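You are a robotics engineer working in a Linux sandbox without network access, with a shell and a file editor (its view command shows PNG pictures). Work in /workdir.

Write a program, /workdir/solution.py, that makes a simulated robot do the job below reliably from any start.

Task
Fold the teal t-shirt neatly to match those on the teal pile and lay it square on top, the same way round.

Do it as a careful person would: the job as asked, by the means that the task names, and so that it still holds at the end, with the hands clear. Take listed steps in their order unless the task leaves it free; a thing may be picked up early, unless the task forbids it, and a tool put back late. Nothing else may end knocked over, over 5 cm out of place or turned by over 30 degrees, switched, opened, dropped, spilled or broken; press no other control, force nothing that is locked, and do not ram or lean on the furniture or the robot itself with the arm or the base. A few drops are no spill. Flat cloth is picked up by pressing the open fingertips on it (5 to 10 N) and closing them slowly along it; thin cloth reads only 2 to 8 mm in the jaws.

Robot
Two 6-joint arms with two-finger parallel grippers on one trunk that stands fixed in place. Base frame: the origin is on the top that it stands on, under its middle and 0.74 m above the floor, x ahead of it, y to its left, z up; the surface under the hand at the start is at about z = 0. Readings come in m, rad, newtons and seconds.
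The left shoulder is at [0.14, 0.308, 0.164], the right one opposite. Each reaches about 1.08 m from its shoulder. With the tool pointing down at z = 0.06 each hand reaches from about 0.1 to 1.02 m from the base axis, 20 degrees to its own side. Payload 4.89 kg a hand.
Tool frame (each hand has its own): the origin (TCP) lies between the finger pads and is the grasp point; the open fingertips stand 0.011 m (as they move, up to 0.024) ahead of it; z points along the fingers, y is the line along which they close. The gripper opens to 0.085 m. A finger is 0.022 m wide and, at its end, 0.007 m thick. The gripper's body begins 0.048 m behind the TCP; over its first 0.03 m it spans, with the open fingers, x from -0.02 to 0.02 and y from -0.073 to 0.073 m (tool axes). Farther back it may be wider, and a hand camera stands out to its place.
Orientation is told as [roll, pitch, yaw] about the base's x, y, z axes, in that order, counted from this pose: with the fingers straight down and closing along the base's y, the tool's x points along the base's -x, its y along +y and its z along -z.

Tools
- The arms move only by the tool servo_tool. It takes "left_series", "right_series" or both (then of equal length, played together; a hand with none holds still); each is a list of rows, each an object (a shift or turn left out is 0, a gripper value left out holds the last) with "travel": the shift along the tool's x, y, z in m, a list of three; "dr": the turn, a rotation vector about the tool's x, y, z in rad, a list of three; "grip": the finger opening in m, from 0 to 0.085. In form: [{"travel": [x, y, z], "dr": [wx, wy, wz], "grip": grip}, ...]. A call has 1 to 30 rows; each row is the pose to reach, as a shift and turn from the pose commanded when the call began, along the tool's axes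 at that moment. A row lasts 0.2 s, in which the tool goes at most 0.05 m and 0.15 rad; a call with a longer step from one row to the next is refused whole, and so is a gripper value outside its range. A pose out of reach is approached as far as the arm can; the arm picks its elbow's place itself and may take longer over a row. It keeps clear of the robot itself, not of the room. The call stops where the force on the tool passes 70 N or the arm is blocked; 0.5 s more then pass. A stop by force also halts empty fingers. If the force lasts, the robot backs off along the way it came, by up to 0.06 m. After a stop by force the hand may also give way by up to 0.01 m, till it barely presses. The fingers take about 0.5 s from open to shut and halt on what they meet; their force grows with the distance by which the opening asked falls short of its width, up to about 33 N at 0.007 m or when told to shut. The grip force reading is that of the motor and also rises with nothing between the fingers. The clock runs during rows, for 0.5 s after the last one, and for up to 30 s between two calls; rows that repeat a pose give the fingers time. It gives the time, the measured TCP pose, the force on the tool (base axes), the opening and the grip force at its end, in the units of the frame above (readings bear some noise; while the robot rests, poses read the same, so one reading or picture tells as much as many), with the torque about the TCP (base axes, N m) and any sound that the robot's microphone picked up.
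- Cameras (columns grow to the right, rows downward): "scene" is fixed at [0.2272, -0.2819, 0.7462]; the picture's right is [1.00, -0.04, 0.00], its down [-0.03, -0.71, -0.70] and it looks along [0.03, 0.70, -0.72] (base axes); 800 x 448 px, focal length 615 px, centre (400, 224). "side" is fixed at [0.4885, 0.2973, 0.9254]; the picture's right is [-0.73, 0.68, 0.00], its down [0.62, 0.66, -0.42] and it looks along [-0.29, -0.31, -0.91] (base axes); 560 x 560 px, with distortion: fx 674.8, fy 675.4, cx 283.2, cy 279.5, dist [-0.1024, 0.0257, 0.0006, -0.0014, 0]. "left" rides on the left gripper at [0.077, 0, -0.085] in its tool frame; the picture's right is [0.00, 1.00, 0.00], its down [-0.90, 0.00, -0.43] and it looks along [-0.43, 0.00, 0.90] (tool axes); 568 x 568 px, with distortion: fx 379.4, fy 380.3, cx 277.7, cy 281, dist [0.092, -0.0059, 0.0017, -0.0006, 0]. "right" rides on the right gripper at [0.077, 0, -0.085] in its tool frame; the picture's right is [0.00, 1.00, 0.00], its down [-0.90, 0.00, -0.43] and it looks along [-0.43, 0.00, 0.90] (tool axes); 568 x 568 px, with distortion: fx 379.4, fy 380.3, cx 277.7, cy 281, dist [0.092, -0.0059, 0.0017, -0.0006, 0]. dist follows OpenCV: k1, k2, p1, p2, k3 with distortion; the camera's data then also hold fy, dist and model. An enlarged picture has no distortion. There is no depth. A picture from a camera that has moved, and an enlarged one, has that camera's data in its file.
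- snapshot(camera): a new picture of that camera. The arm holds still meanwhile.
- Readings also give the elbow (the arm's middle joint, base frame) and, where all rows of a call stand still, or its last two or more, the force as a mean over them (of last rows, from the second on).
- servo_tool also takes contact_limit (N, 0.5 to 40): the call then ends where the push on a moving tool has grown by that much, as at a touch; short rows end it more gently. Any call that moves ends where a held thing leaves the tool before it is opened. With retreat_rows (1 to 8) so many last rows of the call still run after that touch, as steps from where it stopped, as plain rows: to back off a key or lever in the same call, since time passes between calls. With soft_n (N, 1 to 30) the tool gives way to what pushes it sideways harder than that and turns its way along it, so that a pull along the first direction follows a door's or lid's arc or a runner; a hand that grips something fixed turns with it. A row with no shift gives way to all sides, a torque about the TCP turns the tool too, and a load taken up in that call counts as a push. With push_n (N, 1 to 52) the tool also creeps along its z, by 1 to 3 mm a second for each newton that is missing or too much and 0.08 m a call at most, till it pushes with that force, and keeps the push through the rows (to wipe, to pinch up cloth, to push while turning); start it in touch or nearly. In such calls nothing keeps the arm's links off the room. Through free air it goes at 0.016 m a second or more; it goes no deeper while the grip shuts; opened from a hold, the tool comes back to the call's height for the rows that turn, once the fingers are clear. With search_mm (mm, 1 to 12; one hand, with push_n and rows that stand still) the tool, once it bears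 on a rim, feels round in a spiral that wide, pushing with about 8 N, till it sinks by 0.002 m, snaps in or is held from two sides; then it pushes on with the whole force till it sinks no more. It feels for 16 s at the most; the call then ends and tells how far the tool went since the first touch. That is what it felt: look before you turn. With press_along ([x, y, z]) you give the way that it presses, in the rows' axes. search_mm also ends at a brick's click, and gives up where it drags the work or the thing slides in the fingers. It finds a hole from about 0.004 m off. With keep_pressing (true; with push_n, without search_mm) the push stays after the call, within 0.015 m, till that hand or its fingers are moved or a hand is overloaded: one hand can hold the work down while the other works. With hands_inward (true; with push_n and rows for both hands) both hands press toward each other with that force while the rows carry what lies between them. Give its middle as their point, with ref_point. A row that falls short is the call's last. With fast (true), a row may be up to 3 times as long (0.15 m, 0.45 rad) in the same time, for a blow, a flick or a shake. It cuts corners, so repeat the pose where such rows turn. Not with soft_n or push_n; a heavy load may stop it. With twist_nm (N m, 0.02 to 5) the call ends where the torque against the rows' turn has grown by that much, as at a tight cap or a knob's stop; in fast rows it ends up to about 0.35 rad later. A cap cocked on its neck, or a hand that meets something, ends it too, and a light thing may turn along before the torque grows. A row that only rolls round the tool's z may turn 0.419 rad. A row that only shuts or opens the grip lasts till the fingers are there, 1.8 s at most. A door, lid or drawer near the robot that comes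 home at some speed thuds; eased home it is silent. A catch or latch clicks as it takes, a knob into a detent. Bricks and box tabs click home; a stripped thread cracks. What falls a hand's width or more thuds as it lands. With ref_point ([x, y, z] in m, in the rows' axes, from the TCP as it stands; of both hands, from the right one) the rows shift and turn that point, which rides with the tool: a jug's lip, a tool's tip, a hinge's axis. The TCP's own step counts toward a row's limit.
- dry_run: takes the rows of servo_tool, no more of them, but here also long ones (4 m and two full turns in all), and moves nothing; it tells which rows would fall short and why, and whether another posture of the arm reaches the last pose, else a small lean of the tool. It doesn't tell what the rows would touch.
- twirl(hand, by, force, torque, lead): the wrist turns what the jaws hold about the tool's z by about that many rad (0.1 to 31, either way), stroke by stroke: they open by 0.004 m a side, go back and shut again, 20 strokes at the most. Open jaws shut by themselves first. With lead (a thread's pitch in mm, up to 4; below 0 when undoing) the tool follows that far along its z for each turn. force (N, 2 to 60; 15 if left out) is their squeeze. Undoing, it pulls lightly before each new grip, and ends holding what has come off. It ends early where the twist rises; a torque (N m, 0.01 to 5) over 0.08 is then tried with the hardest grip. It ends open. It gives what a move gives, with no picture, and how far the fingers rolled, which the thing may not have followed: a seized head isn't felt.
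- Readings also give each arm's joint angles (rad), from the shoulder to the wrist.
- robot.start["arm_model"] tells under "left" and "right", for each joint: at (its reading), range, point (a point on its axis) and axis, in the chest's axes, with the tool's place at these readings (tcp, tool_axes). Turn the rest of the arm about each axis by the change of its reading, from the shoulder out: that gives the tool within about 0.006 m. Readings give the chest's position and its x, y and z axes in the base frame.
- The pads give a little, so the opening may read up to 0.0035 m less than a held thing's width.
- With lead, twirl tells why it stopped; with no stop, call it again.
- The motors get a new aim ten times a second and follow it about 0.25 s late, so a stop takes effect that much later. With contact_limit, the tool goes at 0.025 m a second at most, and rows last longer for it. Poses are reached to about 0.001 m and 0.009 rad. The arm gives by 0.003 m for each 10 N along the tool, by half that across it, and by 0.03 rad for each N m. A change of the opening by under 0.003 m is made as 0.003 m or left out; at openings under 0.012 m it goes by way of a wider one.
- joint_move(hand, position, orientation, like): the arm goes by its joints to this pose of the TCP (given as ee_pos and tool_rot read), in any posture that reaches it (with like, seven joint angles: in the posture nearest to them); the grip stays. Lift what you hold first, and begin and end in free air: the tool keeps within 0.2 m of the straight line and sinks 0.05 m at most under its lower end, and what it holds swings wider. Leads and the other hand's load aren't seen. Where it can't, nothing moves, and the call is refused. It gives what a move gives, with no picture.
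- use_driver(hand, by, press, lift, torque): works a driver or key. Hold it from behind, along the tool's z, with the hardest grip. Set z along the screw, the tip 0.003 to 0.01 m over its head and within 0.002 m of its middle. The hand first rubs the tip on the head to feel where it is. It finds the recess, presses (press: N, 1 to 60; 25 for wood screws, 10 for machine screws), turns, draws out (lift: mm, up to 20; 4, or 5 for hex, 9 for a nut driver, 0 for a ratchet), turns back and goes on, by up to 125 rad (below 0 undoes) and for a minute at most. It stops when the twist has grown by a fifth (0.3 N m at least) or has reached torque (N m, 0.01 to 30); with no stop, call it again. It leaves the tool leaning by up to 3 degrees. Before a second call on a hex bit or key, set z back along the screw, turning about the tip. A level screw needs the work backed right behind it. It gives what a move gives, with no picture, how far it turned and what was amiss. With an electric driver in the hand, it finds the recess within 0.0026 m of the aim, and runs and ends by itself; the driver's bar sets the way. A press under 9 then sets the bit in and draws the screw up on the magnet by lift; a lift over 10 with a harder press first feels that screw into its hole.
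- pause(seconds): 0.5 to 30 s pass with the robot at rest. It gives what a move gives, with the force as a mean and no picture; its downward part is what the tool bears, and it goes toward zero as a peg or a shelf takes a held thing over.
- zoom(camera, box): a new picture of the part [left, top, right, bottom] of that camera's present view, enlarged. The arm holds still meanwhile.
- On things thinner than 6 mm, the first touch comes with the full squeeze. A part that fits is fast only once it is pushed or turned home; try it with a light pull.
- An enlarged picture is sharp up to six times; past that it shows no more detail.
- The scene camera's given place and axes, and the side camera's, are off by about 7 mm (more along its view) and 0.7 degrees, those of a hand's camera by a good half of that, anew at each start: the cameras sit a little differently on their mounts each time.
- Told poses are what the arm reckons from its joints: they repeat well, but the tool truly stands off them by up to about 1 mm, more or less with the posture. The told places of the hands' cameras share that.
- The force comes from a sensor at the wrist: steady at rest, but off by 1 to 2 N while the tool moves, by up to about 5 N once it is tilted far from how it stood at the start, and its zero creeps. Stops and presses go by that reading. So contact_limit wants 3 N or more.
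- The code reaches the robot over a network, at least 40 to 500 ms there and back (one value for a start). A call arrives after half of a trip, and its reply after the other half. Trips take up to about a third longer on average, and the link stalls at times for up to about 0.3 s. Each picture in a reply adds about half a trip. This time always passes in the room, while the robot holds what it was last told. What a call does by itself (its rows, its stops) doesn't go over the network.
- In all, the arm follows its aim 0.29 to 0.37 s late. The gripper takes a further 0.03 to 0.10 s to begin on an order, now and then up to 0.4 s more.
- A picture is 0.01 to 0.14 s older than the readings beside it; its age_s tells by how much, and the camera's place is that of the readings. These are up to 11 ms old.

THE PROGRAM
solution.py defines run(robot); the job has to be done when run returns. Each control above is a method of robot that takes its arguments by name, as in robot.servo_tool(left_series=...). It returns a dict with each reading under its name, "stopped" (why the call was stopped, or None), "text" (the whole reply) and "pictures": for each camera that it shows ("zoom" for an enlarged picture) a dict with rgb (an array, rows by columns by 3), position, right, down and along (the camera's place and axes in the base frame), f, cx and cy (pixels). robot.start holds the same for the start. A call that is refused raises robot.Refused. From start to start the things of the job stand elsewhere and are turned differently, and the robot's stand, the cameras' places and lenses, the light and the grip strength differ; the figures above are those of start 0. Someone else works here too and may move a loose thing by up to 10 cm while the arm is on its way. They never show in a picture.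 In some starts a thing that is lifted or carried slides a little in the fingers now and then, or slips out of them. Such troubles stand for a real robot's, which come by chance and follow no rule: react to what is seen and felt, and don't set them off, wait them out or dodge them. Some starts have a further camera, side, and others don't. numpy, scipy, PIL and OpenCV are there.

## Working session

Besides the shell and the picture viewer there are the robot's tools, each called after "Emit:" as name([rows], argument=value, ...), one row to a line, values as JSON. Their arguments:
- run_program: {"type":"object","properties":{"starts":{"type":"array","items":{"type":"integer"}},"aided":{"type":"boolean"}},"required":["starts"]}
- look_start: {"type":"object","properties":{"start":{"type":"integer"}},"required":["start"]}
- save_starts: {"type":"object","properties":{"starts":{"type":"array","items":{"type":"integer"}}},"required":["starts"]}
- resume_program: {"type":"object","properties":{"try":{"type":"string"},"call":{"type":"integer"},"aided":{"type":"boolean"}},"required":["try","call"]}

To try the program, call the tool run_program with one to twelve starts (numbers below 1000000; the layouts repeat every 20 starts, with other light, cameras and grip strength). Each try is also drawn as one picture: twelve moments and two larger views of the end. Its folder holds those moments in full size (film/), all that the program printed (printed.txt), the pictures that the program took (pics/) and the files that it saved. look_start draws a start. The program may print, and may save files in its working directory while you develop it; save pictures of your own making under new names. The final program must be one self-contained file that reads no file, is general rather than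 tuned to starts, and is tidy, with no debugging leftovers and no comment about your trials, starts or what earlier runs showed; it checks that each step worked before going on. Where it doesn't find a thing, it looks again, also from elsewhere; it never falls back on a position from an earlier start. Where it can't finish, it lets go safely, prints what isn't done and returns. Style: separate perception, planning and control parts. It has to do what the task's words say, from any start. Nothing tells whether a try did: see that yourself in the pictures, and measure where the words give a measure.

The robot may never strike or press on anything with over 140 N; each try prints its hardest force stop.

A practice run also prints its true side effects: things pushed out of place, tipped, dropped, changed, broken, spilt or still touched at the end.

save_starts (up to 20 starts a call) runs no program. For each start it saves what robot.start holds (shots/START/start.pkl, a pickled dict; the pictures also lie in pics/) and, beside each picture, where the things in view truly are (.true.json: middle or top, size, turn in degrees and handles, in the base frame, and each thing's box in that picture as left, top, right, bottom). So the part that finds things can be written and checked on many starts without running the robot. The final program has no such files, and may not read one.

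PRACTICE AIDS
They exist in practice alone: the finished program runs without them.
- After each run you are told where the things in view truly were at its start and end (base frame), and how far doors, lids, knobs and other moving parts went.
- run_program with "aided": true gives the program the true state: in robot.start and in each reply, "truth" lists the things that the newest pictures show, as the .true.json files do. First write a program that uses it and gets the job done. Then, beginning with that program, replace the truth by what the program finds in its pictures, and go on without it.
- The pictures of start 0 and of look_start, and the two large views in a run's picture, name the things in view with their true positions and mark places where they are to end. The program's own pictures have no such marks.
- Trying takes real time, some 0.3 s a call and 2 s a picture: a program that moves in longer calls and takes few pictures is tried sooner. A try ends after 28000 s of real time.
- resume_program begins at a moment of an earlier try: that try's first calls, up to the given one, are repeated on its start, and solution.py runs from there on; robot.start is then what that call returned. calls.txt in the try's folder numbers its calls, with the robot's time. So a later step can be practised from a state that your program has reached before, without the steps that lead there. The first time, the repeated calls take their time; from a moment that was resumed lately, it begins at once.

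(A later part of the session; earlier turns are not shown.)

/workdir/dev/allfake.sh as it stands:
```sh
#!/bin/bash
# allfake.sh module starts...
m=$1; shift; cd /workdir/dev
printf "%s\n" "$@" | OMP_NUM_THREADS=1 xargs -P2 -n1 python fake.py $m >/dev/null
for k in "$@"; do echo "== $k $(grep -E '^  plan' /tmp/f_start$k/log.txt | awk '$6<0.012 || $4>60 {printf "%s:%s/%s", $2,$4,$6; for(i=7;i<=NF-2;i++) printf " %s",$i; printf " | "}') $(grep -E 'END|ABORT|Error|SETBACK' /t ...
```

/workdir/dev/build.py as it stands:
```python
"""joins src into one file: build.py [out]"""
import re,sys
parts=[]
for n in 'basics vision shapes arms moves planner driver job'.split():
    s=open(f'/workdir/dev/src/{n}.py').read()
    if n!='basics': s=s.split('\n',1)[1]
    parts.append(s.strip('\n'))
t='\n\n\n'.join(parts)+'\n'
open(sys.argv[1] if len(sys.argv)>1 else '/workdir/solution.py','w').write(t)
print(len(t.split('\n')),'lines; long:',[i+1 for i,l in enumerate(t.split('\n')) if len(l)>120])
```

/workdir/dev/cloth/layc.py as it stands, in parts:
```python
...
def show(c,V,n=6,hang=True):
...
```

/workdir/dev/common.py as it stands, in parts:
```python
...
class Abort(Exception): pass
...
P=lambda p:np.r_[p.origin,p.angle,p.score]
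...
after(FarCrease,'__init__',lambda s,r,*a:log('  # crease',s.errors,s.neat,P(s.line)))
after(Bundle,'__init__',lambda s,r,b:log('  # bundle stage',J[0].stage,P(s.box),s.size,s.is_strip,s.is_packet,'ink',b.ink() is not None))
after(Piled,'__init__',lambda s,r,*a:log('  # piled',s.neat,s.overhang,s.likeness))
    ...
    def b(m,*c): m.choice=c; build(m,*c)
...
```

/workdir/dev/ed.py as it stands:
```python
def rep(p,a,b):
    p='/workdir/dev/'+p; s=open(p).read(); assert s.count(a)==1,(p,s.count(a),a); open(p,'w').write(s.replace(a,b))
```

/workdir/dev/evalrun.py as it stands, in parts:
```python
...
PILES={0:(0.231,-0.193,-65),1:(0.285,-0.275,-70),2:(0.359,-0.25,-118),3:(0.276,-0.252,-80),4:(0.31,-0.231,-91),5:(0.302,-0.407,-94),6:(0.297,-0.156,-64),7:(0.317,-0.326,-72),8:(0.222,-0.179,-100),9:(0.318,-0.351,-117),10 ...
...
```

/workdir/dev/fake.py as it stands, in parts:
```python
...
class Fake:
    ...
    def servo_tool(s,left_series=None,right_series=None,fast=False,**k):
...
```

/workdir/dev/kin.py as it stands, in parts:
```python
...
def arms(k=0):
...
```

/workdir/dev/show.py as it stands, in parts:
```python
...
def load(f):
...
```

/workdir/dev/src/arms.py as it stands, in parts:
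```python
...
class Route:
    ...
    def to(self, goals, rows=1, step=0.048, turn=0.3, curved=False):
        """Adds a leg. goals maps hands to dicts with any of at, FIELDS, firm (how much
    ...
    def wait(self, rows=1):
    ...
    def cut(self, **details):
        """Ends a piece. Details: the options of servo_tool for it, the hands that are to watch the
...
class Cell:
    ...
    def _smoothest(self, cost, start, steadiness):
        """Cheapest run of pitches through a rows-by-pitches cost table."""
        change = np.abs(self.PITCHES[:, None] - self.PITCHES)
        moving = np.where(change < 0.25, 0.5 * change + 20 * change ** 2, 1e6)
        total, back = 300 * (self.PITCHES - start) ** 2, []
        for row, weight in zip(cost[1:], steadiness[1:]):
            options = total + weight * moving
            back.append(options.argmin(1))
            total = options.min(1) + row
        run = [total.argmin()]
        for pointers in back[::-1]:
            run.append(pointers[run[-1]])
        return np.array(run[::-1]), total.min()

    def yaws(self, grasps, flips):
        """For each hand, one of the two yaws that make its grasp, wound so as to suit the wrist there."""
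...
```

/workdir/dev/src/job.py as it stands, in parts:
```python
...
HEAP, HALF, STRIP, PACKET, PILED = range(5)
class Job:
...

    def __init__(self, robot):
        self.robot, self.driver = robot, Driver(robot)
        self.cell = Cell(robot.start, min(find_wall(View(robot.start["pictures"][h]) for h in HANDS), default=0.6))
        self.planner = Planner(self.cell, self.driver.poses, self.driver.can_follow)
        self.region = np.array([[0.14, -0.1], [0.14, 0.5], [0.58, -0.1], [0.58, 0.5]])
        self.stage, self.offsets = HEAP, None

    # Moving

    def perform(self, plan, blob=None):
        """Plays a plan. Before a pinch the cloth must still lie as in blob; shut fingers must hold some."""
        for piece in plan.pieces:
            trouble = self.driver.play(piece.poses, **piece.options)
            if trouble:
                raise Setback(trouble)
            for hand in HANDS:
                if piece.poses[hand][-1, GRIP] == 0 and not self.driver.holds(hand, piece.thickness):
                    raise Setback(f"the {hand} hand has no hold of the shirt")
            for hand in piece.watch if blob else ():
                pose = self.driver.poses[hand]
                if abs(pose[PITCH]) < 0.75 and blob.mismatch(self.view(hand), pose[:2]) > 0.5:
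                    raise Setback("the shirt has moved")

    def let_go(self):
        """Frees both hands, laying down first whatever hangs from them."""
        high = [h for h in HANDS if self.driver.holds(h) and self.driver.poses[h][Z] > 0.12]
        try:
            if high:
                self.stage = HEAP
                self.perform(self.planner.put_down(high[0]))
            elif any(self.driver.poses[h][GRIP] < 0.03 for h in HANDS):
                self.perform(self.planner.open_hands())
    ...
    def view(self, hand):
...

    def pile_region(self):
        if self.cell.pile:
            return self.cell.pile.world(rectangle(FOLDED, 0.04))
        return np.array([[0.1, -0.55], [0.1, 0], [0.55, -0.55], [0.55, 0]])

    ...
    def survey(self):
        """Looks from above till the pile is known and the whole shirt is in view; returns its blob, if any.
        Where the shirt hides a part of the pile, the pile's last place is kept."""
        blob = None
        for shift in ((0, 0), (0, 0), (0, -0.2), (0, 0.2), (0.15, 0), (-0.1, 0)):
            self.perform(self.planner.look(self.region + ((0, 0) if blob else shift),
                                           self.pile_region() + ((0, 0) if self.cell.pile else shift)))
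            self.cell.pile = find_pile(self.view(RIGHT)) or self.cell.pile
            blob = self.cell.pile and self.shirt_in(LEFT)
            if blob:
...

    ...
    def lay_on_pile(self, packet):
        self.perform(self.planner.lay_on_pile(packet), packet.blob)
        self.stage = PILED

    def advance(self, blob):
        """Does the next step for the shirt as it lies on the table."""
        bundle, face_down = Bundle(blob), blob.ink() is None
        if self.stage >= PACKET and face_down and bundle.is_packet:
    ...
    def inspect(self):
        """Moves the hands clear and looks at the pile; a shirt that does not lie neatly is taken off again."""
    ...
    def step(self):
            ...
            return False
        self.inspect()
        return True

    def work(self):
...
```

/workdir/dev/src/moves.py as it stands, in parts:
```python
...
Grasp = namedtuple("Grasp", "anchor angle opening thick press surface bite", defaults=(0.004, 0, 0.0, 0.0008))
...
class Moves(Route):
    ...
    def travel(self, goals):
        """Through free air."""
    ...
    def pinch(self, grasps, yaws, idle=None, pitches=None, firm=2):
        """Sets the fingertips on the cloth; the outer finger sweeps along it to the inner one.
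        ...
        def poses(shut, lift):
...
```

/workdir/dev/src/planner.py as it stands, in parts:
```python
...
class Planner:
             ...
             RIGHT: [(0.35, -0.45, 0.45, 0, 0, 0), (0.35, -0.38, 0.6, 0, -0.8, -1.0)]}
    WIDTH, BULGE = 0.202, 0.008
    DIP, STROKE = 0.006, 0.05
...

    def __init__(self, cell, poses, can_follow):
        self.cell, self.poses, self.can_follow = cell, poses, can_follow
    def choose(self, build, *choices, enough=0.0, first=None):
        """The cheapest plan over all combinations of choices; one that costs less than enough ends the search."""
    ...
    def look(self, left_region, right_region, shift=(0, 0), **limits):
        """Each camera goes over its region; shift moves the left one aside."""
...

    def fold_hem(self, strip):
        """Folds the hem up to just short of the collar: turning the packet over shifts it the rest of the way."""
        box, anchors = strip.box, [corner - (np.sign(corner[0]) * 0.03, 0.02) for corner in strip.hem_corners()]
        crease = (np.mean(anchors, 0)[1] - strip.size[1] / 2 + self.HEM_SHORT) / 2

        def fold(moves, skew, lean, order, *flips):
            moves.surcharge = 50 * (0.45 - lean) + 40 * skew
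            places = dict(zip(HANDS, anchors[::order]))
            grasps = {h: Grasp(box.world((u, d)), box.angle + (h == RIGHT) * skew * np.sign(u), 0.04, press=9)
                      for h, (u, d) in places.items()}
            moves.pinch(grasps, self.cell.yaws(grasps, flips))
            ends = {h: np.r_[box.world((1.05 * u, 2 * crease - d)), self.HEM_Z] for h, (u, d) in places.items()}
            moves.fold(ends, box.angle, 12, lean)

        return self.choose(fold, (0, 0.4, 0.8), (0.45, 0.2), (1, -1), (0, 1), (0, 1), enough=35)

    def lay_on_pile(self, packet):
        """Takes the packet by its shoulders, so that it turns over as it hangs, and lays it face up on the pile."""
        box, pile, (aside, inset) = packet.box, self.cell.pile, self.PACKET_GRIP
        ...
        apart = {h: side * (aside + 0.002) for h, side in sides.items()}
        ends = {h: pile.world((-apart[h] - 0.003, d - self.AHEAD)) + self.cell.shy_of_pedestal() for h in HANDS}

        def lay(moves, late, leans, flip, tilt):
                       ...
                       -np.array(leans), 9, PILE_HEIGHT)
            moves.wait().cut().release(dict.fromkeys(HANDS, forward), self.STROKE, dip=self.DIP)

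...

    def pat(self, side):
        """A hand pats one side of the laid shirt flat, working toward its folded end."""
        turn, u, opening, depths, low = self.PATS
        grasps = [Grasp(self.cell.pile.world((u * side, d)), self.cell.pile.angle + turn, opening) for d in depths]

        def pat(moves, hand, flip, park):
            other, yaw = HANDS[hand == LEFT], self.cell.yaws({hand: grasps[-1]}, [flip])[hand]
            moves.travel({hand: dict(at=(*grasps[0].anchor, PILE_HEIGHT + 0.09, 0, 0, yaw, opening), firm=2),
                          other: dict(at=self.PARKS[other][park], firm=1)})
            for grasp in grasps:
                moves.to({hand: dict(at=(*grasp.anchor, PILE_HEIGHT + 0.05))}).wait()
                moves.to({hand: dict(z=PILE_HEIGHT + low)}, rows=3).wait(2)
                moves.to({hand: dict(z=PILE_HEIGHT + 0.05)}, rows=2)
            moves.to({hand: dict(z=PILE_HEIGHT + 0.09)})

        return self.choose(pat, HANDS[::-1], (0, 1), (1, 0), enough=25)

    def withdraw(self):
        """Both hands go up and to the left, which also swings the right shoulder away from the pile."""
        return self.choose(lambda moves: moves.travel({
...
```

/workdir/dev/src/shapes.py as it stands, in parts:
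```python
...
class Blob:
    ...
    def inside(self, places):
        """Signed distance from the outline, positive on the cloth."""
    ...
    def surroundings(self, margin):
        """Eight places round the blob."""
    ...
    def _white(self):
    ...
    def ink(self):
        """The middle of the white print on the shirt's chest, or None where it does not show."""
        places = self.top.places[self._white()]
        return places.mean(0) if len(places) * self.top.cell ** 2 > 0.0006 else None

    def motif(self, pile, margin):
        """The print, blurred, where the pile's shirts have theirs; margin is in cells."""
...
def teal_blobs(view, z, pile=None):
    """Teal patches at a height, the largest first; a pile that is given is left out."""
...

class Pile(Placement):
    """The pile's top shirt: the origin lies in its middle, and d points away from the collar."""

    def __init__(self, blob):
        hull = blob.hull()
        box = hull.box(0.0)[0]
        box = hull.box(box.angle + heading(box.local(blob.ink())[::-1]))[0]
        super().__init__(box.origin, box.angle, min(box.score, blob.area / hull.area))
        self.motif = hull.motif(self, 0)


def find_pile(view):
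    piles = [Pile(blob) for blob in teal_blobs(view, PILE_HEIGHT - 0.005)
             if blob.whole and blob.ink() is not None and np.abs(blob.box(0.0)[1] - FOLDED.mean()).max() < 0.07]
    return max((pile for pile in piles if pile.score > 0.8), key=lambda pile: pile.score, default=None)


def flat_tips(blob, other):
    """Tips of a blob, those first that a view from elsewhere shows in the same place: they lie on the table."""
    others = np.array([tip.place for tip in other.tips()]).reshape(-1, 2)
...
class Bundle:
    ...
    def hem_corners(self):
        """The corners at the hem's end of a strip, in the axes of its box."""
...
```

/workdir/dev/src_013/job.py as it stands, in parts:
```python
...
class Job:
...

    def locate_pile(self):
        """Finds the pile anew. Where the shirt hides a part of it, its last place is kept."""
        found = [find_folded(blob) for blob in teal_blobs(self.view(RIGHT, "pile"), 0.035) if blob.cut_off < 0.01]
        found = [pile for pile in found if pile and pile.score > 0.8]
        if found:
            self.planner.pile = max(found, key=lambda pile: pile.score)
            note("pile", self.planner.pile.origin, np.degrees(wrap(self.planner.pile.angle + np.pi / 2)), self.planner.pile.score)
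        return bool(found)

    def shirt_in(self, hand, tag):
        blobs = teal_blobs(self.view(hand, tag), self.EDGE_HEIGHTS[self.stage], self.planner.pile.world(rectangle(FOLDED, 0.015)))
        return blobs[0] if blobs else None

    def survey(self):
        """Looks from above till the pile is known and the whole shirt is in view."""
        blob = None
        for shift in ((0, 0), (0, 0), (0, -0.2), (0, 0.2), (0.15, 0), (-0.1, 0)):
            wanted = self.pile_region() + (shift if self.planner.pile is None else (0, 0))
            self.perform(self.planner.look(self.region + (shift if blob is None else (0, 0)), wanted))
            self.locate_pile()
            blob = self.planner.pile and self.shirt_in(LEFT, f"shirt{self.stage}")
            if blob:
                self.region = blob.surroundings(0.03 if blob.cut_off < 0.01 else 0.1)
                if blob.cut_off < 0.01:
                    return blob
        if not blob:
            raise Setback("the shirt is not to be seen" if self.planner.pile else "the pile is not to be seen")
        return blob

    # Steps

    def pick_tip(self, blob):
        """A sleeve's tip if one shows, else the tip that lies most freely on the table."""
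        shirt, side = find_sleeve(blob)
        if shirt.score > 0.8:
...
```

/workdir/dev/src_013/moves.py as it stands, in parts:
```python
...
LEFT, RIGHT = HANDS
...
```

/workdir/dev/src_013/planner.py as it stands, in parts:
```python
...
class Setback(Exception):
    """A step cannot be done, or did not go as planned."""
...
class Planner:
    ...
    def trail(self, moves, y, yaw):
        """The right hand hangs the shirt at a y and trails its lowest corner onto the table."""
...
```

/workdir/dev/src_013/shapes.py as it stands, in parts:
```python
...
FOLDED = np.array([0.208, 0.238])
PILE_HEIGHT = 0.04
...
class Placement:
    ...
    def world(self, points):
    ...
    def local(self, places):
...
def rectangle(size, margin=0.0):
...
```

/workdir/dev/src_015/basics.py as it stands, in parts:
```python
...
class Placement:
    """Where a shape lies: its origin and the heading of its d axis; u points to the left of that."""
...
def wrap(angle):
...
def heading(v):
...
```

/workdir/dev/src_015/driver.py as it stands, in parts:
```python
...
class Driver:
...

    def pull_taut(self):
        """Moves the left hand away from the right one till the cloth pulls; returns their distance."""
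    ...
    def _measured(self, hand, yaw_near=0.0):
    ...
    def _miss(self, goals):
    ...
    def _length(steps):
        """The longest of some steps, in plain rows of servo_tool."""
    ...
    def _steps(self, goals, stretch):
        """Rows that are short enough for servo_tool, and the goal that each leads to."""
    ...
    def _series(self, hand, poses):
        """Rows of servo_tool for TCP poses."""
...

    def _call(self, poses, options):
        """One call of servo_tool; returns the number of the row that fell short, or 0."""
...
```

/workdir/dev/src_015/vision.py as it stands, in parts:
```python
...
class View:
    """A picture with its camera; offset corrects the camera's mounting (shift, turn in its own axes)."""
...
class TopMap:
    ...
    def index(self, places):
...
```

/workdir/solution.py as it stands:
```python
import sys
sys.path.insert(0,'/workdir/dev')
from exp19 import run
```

View /workdir/dev/v.png

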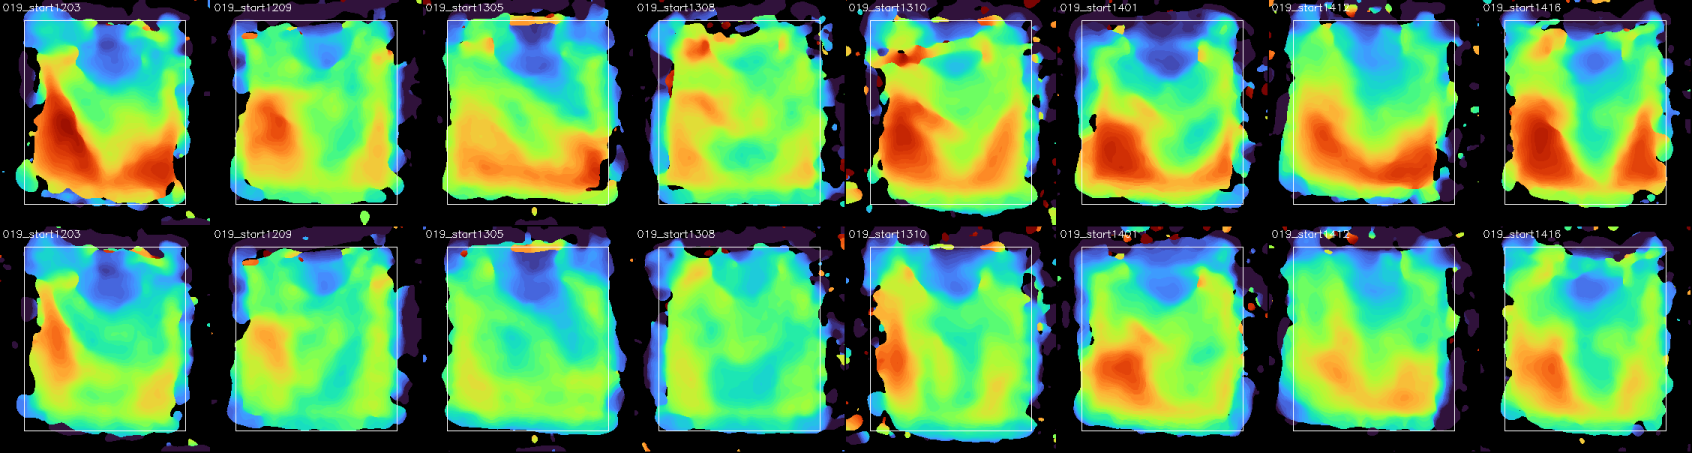

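```bash
cd /workdir; cp -r dev/src dev/src_019; python - <<'E'
import sys,re; sys.path.insert(0,'dev')
from ed import rep
# pile
s=open('dev/src/shapes.py').read()
a=s.index("class Pile(Placement):"); b=s.index("def flat_tips")
s=s[:a]+'''class Pile(Placement):
    """The pile's top shirt: the origin lies in its middle, and d points away from the collar."""

    def __init__(self, blob):
        hull = blob.hull()
        box = hull.box(0.0)[0]
        box, size = hull.box(box.angle + heading(box.local(blob.ink().mean(0))[::-1]))
        super().__init__(box.origin, box.angle, box.score)
        self.found = box.score > 0.88 and np.abs(size - FOLDED).max() < 0.04
        self.motif = hull.motif(self, 0)


def find_pile(blobs):
    """The blob that looks most like a folded shirt with its whole print on top."""
    piles = [Pile(blob) for blob in blobs if blob.whole and len(blob.ink()) * blob.top.cell ** 2 > 0.0025]
    return max((pile for pile in piles if pile.found), key=lambda pile: pile.score, default=None)


'''+s[b:]
open('dev/src/shapes.py','w').write(s)
rep('src/shapes.py','''        """The middle of the white print on the shirt's chest, or None where it does not show."""
        places = self.top.places[self._white()]
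        return places.mean(0) if len(places) * self.top.cell ** 2 > 0.0006 else None
''','''        """The places that show the white print on the shirt's chest."""
        return self.top.places[self._white()]

    def ink_area(self):
        return self._white().sum() * self.top.cell ** 2
''')
rep('src/shapes.py','len(blob.ink()) * blob.top.cell ** 2 > 0.0025','blob.ink_area() > 0.0025')
rep('src/shapes.py','''        """The places that show the white print on the shirt's chest."""
        return self.top.places[self._white()]
''','''        """The middle of the white print on the shirt's chest."""
        return self.top.places[self._white()].mean(0)
''')
rep('src/shapes.py','blob.ink().mean(0)','blob.ink()')
rep('common.py',"b.ink() is not None","b.ink_area()")
# planner start
rep('src/arms.py',"total, back = 300 * (self.PITCHES - start) ** 2, []","total, back = 1e6 * (np.arange(len(change)) != np.abs(self.PITCHES - start).argmin()), []")
# planner
s=open('dev/src/planner.py').read()
a=s.index("    def pat(self, side):"); b=s.index("    def withdraw")
s=s[:a]+'''    def pat(self, side):
        """A hand pats one side of the laid shirt flat, from the shoulder to the folded end."""
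        pile, opening = self.cell.pile, 0.05
        places = pile.world([(0.06 * side, d) for d in (-0.085, 0.0, 0.045, 0.085)])

        def pat(moves, hand, flip, park):
            other = HANDS[hand == LEFT]
            yaw = self.cell.yaws({hand: Grasp(places[-1], pile.angle + np.pi / 2, opening)}, [flip])[hand]
            moves.travel({hand: dict(at=(*places[0], PILE_HEIGHT + 0.09, 0, 0, yaw, opening), firm=2),
                          other: dict(at=self.PARKS[other][park], firm=1)})
            for place in places:
                moves.to({hand: dict(at=(*place, PILE_HEIGHT + 0.05))}).wait().cut()
                moves.to({hand: dict(z=PILE_HEIGHT + 0.009)}, rows=3).wait(2)
                moves.to({hand: dict(z=PILE_HEIGHT + 0.05)}, rows=2)
            moves.to({hand: dict(z=PILE_HEIGHT + 0.09)}).wait(2)

        return self.choose(pat, HANDS[::-1], (0, 1), (1, 0), enough=30)

'''+s[b:]
a=s.index("    def fold_hem(self, strip):"); b=s.index("    def lay_on_pile")
s=s[:a]+'''    def fold_hem(self, strip):
        """Folds the hem up to just short of the collar: turning the packet over shifts it the rest of the way.
        A skewed pinch takes in more cloth, so it stops shorter still."""
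        box, anchors = strip.box, [corner - (np.sign(corner[0]) * 0.03, 0.02) for corner in strip.hem_corners()]

        def fold(moves, skew, lean, order, *flips):
            moves.surcharge = 50 * (0.45 - lean) + 40 * skew
            crease = (np.mean(anchors, 0)[1] - strip.size[1] / 2 + self.HEM_SHORT + 0.015 * skew) / 2
            places = dict(zip(HANDS, anchors[::order]))
            grasps = {h: Grasp(box.world((u, d)), box.angle + (h == RIGHT) * skew * np.sign(u), 0.04, press=9)
                      for h, (u, d) in places.items()}
            moves.pinch(grasps, self.cell.yaws(grasps, flips))
            ends = {h: np.r_[box.world((1.05 * u, 2 * crease - d)), 0.024] for h, (u, d) in places.items()}
            moves.fold(ends, box.angle, 12, lean)

        return self.choose(fold, (0, 0.4, 0.8), (0.45, 0.2), (1, -1), (0, 1), (0, 1), enough=35)

'''+s[b:]
a=s.index("    WIDTH, BULGE = 0.202"); b=s.index("    def __init__")
s=s[:a]+'''    # The distance between the side creases, and the cloth that the round of a crease takes up
    WIDTH, BULGE = 0.202, 0.008
    # How far short of the collar the hem is let go
    HEM_SHORT = 0.058
    # Where the packet is held: to either side of its middle, and inward from the shoulders
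    PACKET_GRIP = 0.08, 0.056
    # Where the packet is laid, in the pile's axes, to allow for its settling
    SETTLING = -0.003, -0.01

'''+s[b:]
open('dev/src/planner.py','w').write(s)
rep('src/planner.py',"pile.world((-apart[h] - 0.003, d - self.AHEAD))","pile.world(np.add(self.SETTLING, (-apart[h], d)))")
rep('src/planner.py',"self.STROKE, dip=self.DIP)","0.055, dip=0.006)")
# driver
s=open('dev/src/driver.py').read()
a=s.index("    def __init__"); b=s.index("    def pull_taut")
s=s[:a]+'''    def __init__(self, robot):
        self.robot, self.reading, self.trail = robot, robot.start, []
        self.poses = {h: self._measured(h) for h in HANDS}

    def holds(self, hand, thickness=0.0008):
        return self.poses[hand][GRIP] == 0 and self.reading[hand + "_opening"] > thickness

    def play(self, poses, **options):
        """Returns why the move ended early, or None. A few rows on the way may fall short."""
        goals, shortfalls = np.stack([poses[h] for h in HANDS], 1), 0
        while len(goals):
            rows, owners = self._steps(goals, 1.0 if options else 3.0)
            count = int(np.ceil(len(rows) / np.ceil(len(rows) / 30)))
            stopped, short = self._call(dict(zip(HANDS, rows[:count].swapaxes(0, 1))), options)
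            self.trail += list(rows[:short - 1 if short else count])
            if stopped:
                return stopped
            goals = goals[owners[short - 1] + 1:] if short else goals[owners[count]:] if count < len(rows) else ()
            shortfalls += bool(short)
            if short and (shortfalls > 3 or not len(goals)) and self._miss(rows[short - 1]) > 0.015:
                return "a hand fell short"
        return None

    def back_off(self):
        """Retraces the last few rows, clear of the table and with the grips as they are."""
        rows, before = np.reshape(self.trail[:-5:-1], (-1, 2, 7)), self.trail[:-4]
        rows[..., Z], rows[..., GRIP] = np.maximum(rows[..., Z], 0.05), [self.poses[h][GRIP] for h in HANDS]
        self.play(dict(zip(HANDS, rows.swapaxes(0, 1))))
        self.trail = before

'''+s[b:]
a=s.index("    def _call")
s=s[:a]+'''    def _ending(self, poses):
        """Why the last call was stopped, or None, and the number of the row that ended it early, or 0.
        Cloth that comes away from open fingers does not count as a stop."""
        stopped = self.reading["stopped"]
        if stopped:
            row = re.search(r"row (\\d+)", stopped)
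            row = min(int(row[1]) if row else 1, len(poses[LEFT]))
            harmless = any(f"({h} hand): the held thing" in stopped and poses[h][row - 1, GRIP] > 0.02 for h in HANDS)
            return None if harmless else stopped, row
        row = re.search(r"hand out of reach.*?rows? (\\d+)", self.reading["text"])
        return None, int(row[1]) if row and self._miss([poses[h][-1] for h in HANDS]) > 0.005 else 0

    def _call(self, poses, options):
        """One call of servo_tool; returns how it ended."""
        arguments = dict(options)
        steps = {h: np.diff(np.vstack([self.poses[h], poses[h]]), axis=0) for h in HANDS}
        for hand in [h for h in HANDS if np.abs(steps[h]).max() > 1e-7] or [RIGHT]:
            arguments[hand + "_series"] = self._series(hand, poses[hand])
            if self._length(steps[hand]) > 1.007:
                arguments["fast"] = True
        self.reading = self.robot.servo_tool(**arguments)
        stopped, short = self._ending(poses)
        for hand in HANDS:
            goal = poses[hand][short - 1].copy()
            now = self._measured(hand, goal[YAW])
            if short or "push_n" in options:
                goal[:GRIP] = now[:GRIP]
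            if stopped:
                goal[GRIP] = now[GRIP] * (now[GRIP] > 0.025)
            self.poses[hand] = goal
        return stopped, short
'''
open('dev/src/driver.py','w').write(s)
# job
rep('src/job.py','''            if trouble:
                raise Setback(trouble)''','''            if trouble:
                self.driver.back_off()
                raise Setback(trouble)''')
rep('src/job.py','''        self.stage, self.offsets = HEAP, None
''','''        self.pile_region = np.array([[0.06, -0.55], [0.06, 0], [0.52, -0.55], [0.52, 0]])
        self.stage, self.offsets = HEAP, None
''')
s=open('dev/src/job.py').read()
a=s.index("    def pile_region"); b=s.index("    # Steps")
s=s[:a]+'''    def locate_pile(self):
        """Whether the right camera shows the pile. Where the shirt runs into its outline, it is enough that
        cloth covers its last place. Else the next look goes to the cloth that lies farthest to the right."""
        blobs = teal_blobs(self.view(RIGHT), PILE_HEIGHT - 0.005)
        pile = self.cell.pile = find_pile(blobs) or self.cell.pile
        if pile and any(blob.hull().inside(pile.world(rectangle(FOLDED, -0.03))).min() > 0 for blob in blobs):
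            self.pile_region = pile.world(rectangle(FOLDED, 0.04))
            return True
        cloth = min(blobs, key=lambda blob: blob.centre[Y], default=None)
        if cloth and cloth.centre[Y] < -0.03:
            self.pile_region = cloth.surroundings(0.06)
        return False

    def shirt_in(self, hand):
        blobs = teal_blobs(self.view(hand), self.EDGE_HEIGHTS[self.stage], self.cell.pile)
        return blobs[0] if blobs else None

    def survey(self):
        """Looks from above till the pile and the whole shirt are in view; returns the shirt's blob, if any."""
        blob, located = None, False
        for shift in ((0, 0), (0, 0), (0, 0.15), (0, -0.15), (0.15, 0), (-0.1, 0)):
            self.perform(self.planner.look(self.region + ((0, 0) if blob else shift),
                                           self.pile_region + ((0, 0) if located else shift)))
            located = self.locate_pile()
            blob = self.cell.pile and self.shirt_in(LEFT)
            if blob:
                self.region = blob.surroundings(0.03 if blob.whole else 0.1)
                if blob.whole and located:
                    break
        if not self.cell.pile:
            raise Setback("the pile is not to be seen")
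        return blob

'''+s[b:]
s=s.replace("self.pile_region()","self.pile_region")
open('dev/src/job.py','w').write(s)
rep('src/job.py',"blob.ink() is None","blob.ink_area() < 0.0006")
rep('src/job.py','''        self.stage = PILED
''','''        self.stage = PILED
        for side in (1, -1):
            self.perform(self.planner.pat(side))
''')
rep('src/job.py','''        self.inspect()
        return True''','''        self.inspect()
        self.perform(self.planner.withdraw())
        return True''')
E
grep -n "find_pile\|\.ink()" dev/*.py | cut -c1-120; cat dev/plain.py; cat dev/spy.py | head -60; grep -h "STOP" runs/01*/log.txt | sed 's/[0-9]\+/N/g' | sort | uniq -c
```

```text
dev/chk_piled.py:6:    r=f.rsplit('/',1)[0]; P=find_pile(V(sorted(glob.glob(r+'/*_pile.pkl'))[-1])); p=Piled(V(f),P)
dev/exp16.py:14:    j.cell.pile=find_pile(View(a['pic'],a['offset'])); j.stage=PACKET
dev/halves.py:10:        if not near.found or b.ink() is not None or not b.whole: o.append('-'); continue
from common import *
def run(robot):
    j,s=begin(robot,lambda k:{'tmax':300,'setbacks':2,'peek':True,'why':0.008})
    guarded(j,j.work)
"""development wrapper round the robot: logs calls to log.txt, keeps the truth, pickles pictures"""
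import time,os,pickle,numpy as np
def log(*w):
    with open('log.txt','a') as f: print(*[np.round(x,3).tolist() if isinstance(x,(np.ndarray,float,np.floating)) else x for x in w],file=f)
class Spy:
    def __init__(s,robot):
        s.r=robot; s.start=robot.start; s.Refused=robot.Refused; s.n=0; s.t=robot.start.get('time',0); s.truth=robot.start.get('truth'); s.tag='pic'
        s.k=int(os.getcwd().split('start')[-1].split('_')[0]); s.last=robot.start; s.offsets={}
    def shirt(s):
        for t in s.truth or []:
            if t['name']=='teal t-shirt': return t
    def __getattr__(s,name):
        def f(**k):
            t=time.time(); s.n+=1
            if getattr(s.r,'fake',None) is True: s.r.tag=s.tag
            r=getattr(s.r,name)(**k)
            if r.get('truth'): s.truth=r['truth']
            msg=f"[{s.n} {name[:5]}] {time.time()-t:.0f}s"
            if 'left_ee_pos' in r:
                n=len(k.get('left_series') or k.get('right_series') or [])
                msg+=f" n{n} sim {r['time']-s.t:.1f} t={r['time']} "+' '.join(f"{h[0]} {np.round(r[h+'_ee_pos'],3).tolist()} {np.round(r[h+'_tool_rot'],1).tolist()} F{r[h+'_contact_force']} o{r[h+'_opening']}" for h in('left','right')).replace(', ',',')
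                s.t=r['time']; s.last=r
                if r['stopped']: msg+='\n     !! STOP '+r['stopped'][:160]
                for l in r['text'].split('\n'):
                    if 'out of reach' in l or 'sound' in l or 'heard' in l: msg+='\n     !! '+l[:200]
            if name=='dry_run': msg+=' '+r['text'][:200].replace('\n',' | ')
            for c,p in r.get('pictures',{}).items():
                pickle.dump({'pic':p,'offset':s.offsets.get(c,np.zeros(6)),'truth':r.get('truth'),'reading':{a:b for a,b in s.last.items() if a not in('pictures',)}},open(f'{s.n:03d}_{s.tag}.pkl','wb')); msg+=f' {s.tag}'
                sh=s.shirt()
                if sh and r.get('truth'): msg+=' '+str({a:b for a,b in sh.items() if a not in('name','box','corners')}).replace(', ',',').replace("'",'')
            log(msg)
            return r
        return f
      3      !! STOP stopped in row N (left hand): the arm was blocked (arm near the other arm); the commanded pose is now the measured one
     89      !! STOP stopped in row N (left hand): the force on the tool changed by as much as was asked; the commanded pose now lies on the row's line, as far along as the tool go
      5      !! STOP stopped in row N (left hand): the force on the tool passed its limit at N N (the readings are from after the stop); the commanded pose is now the measured one
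      1      !! STOP stopped in row N (left hand): the held thing left the tool; the commanded pose is now the measured one
      1      !! STOP stopped in row N (right hand): the force on the tool passed its limit at N N (the readings are from after the stop); the commanded pose is now the measured on
      1      !! STOP stopped in row N (right hand): the held thing left the tool; the commanded pose is now the measured one
```

```bash
cd /workdir; cat > dev/chk_pile2.py <<'E'
import sys; sys.path[:0]=['/workdir/dev','/workdir/dev/src']
from evalrun import *
from multiprocessing import Pool
def one(r):
    k=int(r.split('start')[1]); x,y,a=PILES[k%20]; P=Placement((x,y),np.radians(a-90)); out=[]
    for f in sorted(glob.glob(r+'/*.pkl')):
        tag=f.split('_')[-1][:-4]
        if tag not in('pile','shirt0','aside','cal','shirt1','shirt3','fail'): continue
        d=pickle.load(open(f,'rb'))
        if 'offset' not in d: continue
        B=teal_blobs(View(d['pic'],d['offset']),PILE_HEIGHT-.005); p=find_pile(B)
        if p and np.linalg.norm(p.origin-P.origin)>0.03: print('FALSE',f,p.origin,p.score)
        elif tag=='pile':
            if p: out.append([*P.local(p.origin)*1000,np.degrees(wrap(p.angle-P.angle)),p.score])
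            else: print('miss',f,[(b.centre.round(2).tolist(),bool(b.whole),round(float(b.ink_area()),4),b.box(0.)[1].round(2).tolist()) for b in B[:2]],'covered',any(b.hull().inside(P.world(rectangle(FOLDED,-0.03))).min()>0 for b in B))
    return out
if __name__=='__main__':
    A=np.array(sum(Pool(2).map(one,sorted(glob.glob('runs/01[2-9]_start*'))),[])); np.set_printoptions(suppress=True); print(len(A)); print(np.percentile(A,[0,2,50,98,100],axis=0).round(3))
E
OMP_NUM_THREADS=1 python dev/chk_pile2.py 2>&1 | cut -c1-200 | tail -40; sed -i "s/'peek':True/'peek':False/" dev/plain.py; WHY=1 bash dev/allfake.sh plain $(seq 0 19) | cut -c1-200
```

```text
miss runs/014_start315/011_pile.pkl [([0.2, -0.2], False, 0.0045, [0.21, 0.23]), ([0.36, 0.15], False, 0.0, [0.06, 0.13])] covered False
miss runs/014_start315/013_pile.pkl [([0.2, -0.2], False, 0.0045, [0.21, 0.23]), ([0.36, 0.15], False, 0.0, [0.06, 0.13])] covered False
miss runs/014_start315/015_pile.pkl [([0.22, -0.2], True, 0.0006, [0.22, 0.21])] covered False
miss runs/014_start315/017_pile.pkl [([0.2, -0.2], False, 0.0046, [0.21, 0.23]), ([0.35, 0.24], False, 0.0011, [0.21, 0.2])] covered False
miss runs/014_start315/019_pile.pkl [([0.27, -0.2], False, 0.0, [0.22, 0.09])] covered False
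miss runs/014_start317/011_pile.pkl [([0.23, -0.15], False, 0.0048, [0.21, 0.23])] covered True
miss runs/014_start317/013_pile.pkl [([0.23, -0.15], False, 0.0048, [0.21, 0.23])] covered True
miss runs/014_start317/015_pile.pkl [([0.25, -0.16], False, 0.0044, [0.22, 0.21])] covered False
miss runs/014_start317/017_pile.pkl [([0.23, -0.15], False, 0.0047, [0.21, 0.23]), ([0.29, 0.24], False, 0.001, [0.2, 0.21])] covered True
miss runs/014_start317/019_pile.pkl [([0.29, -0.16], False, 0.0, [0.22, 0.12])] covered False
miss runs/018_start915/011_pile.pkl [([0.21, -0.2], False, 0.004, [0.21, 0.23]), ([0.36, 0.15], False, 0.0, [0.06, 0.13])] covered False
miss runs/018_start915/013_pile.pkl [([0.21, -0.2], False, 0.004, [0.21, 0.23]), ([0.36, 0.15], False, 0.0, [0.06, 0.13])] covered False
miss runs/018_start915/015_pile.pkl [([0.22, -0.2], False, 0.0005, [0.22, 0.21])] covered False
miss runs/018_start915/017_pile.pkl [([0.2, -0.2], False, 0.0043, [0.21, 0.23]), ([0.35, 0.24], False, 0.001, [0.22, 0.2])] covered False
miss runs/018_start915/019_pile.pkl [([0.28, -0.2], False, 0.0, [0.22, 0.09])] covered False
miss runs/019_start1215/011_pile.pkl [([0.2, -0.2], False, 0.0045, [0.21, 0.24]), ([0.36, 0.15], False, 0.0, [0.07, 0.16])] covered False
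miss runs/019_start1215/013_pile.pkl [([0.2, -0.2], False, 0.0044, [0.21, 0.24]), ([0.36, 0.15], False, 0.0, [0.07, 0.16])] covered False
miss runs/019_start1215/015_pile.pkl [([0.22, -0.2], True, 0.0006, [0.22, 0.21])] covered False
miss runs/019_start1215/017_pile.pkl [([0.2, -0.2], False, 0.0047, [0.21, 0.24]), ([0.35, 0.24], True, 0.0011, [0.22, 0.2])] covered False
miss runs/019_start1215/020_pile.pkl [([0.35, 0.25], True, 0.0013, [0.21, 0.21]), ([0.25, -0.11], False, 0.0, [0.08, 0.17])] covered False
miss runs/016_start615/011_pile.pkl [([0.2, -0.2], False, 0.0041, [0.21, 0.23]), ([0.36, 0.15], False, 0.0, [0.07, 0.14])] covered False
miss runs/016_start615/013_pile.pkl [([0.2, -0.2], False, 0.0041, [0.21, 0.23]), ([0.36, 0.15], False, 0.0, [0.07, 0.14])] covered False
miss runs/016_start615/015_pile.pkl [([0.22, -0.2], True, 0.0006, [0.22, 0.21])] covered False
miss runs/016_start615/017_pile.pkl [([0.2, -0.2], False, 0.0042, [0.21, 0.23]), ([0.35, 0.24], False, 0.001, [0.22, 0.2])] covered False
miss runs/016_start615/019_pile.pkl [([0.27, -0.2], False, 0.0, [0.22, 0.1])] covered False
miss runs/019_start1415/011_pile.pkl [([0.2, -0.2], False, 0.0041, [0.21, 0.23]), ([0.36, 0.15], False, 0.0, [0.06, 0.13])] covered False
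miss runs/019_start1415/013_pile.pkl [([0.2, -0.2], False, 0.004, [0.21, 0.23]), ([0.36, 0.15], False, 0.0, [0.06, 0.13])] covered False
miss runs/019_start1415/015_pile.pkl [([0.22, -0.2], True, 0.0004, [0.22, 0.21])] covered False
miss runs/019_start1415/017_pile.pkl [([0.2, -0.2], False, 0.0042, [0.21, 0.23]), ([0.35, 0.24], False, 0.001, [0.22, 0.2])] covered False
miss runs/019_start1415/019_pile.pkl [([0.27, -0.2], False, 0.0, [0.22, 0.1])] covered False
191
[[-2.278 -6.675 -6.     0.917]
 [-1.061 -5.293 -3.51   0.92 ]
 [ 0.992 -0.269 -1.444  0.929]
 [ 4.999  1.817  1.     0.942]
 [ 5.999  2.386  1.     0.948]]
== 0 lay_on_pile:61/0.012 (0,(0.4,0.45),1,0.4) l-0.4..-0.4 r-0.1..-0.1 |  END stage 4 t 142.6 setbacks 0 
== 1  END stage 4 t 145.0 setbacks 0 
== 2  END stage 4 t 141.4 setbacks 0 
== 3 fold_hem:170/0.005 (0.8,0.2,-1,0,0) l0.0..-0.1 r-0.3..-0.6 |  END stage 4 t 152.4 setbacks 0 
why left 9-9/45 [0.53, 0.39, 0.05, -0.1, 0.1, 0.0, 0.04] room 0.008 slack 0.75 wall 0.008 pile 0.484(8) between 0.036 (10,10)
== 4  END stage 4 t 141.8 setbacks 0 
== 5 fold_hem:83/0.014 (0.8,0.45,-1,0,0) l0.0..-0.1 r-0.3..-0.8 | lay_on_pile:82/0.013 (0,(0.6,0.45),1,0.6) l-0.6..-0.6 r-0.2..-0.5 |  END stage 4 t 155.2 setbacks 0 
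== 6 fold_hem:58/0.009 (0.4,0.45,-1,0,0) l0.0..0.2 r-0.4..-0.5 | lay_on_pile:37/0.003 (0,(0.4,0.45),1,0.2) l-0.3..-0.3 r0.2..0.2 |  END stage 4 t 141.2 setbacks 0 
why right 31-31/63 [0.6, 0.18, 0.26, -0.01, 0.2, -0.02, 0.0] room 0.003 slack 0.02 wall 0.031 pile 0.354(9) between 0.036 (10,10)
== 7  END stage 4 t 143.2 setbacks 0 
== 8  END stage 4 t 143.6 setbacks 0 
== 9  END stage 4 t 142.4 setbacks 0 
== 10 fold_hem:208/0.002 (0.8,0.2,-1,0,0) l0.1..-0.1 r-0.2..-0.6 |  END stage 4 t 143.6 setbacks 0 
why right 6-7/45 [0.37, 0.44, 0.14, -0.1, -0.4, 0.8, 0.04] room 0.061 slack 0.72 wall 0.212 pile 0.348(5) between 0.007 (6,2)
== 11  END stage 4 t 142.4 setbacks 0 
== 12 fold_hem:79/0.016 (0.8,0.45,-1,0,0) l0.0..0.0 r-0.3..-0.8 |  END stage 4 t 144.2 setbacks 0 
== 13  END stage 4 t 143.2 setbacks 0 
== 14  END stage 4 t 144.0 setbacks 0 
== 15  END stage 4 t 145.0 setbacks 0 
== 16 fold_hem:184/0.002 (0.8,0.2,-1,0,0) l0.0..-0.1 r-0.3..-0.6 |  END stage 4 t 143.2 setbacks 0 
== 17  END stage 4 t 141.4 setbacks 0 
== 18  END stage 4 t 141.8 setbacks 0 
== 19  END stage 4 t 141.0 setbacks 0 
```

```bash
cd /workdir; python dev/build.py; wc -l solution.py; python -c "import solution"; cp -r dev/src dev/src_020
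```

```text
1529 lines; long: []
1528 solution.py
```

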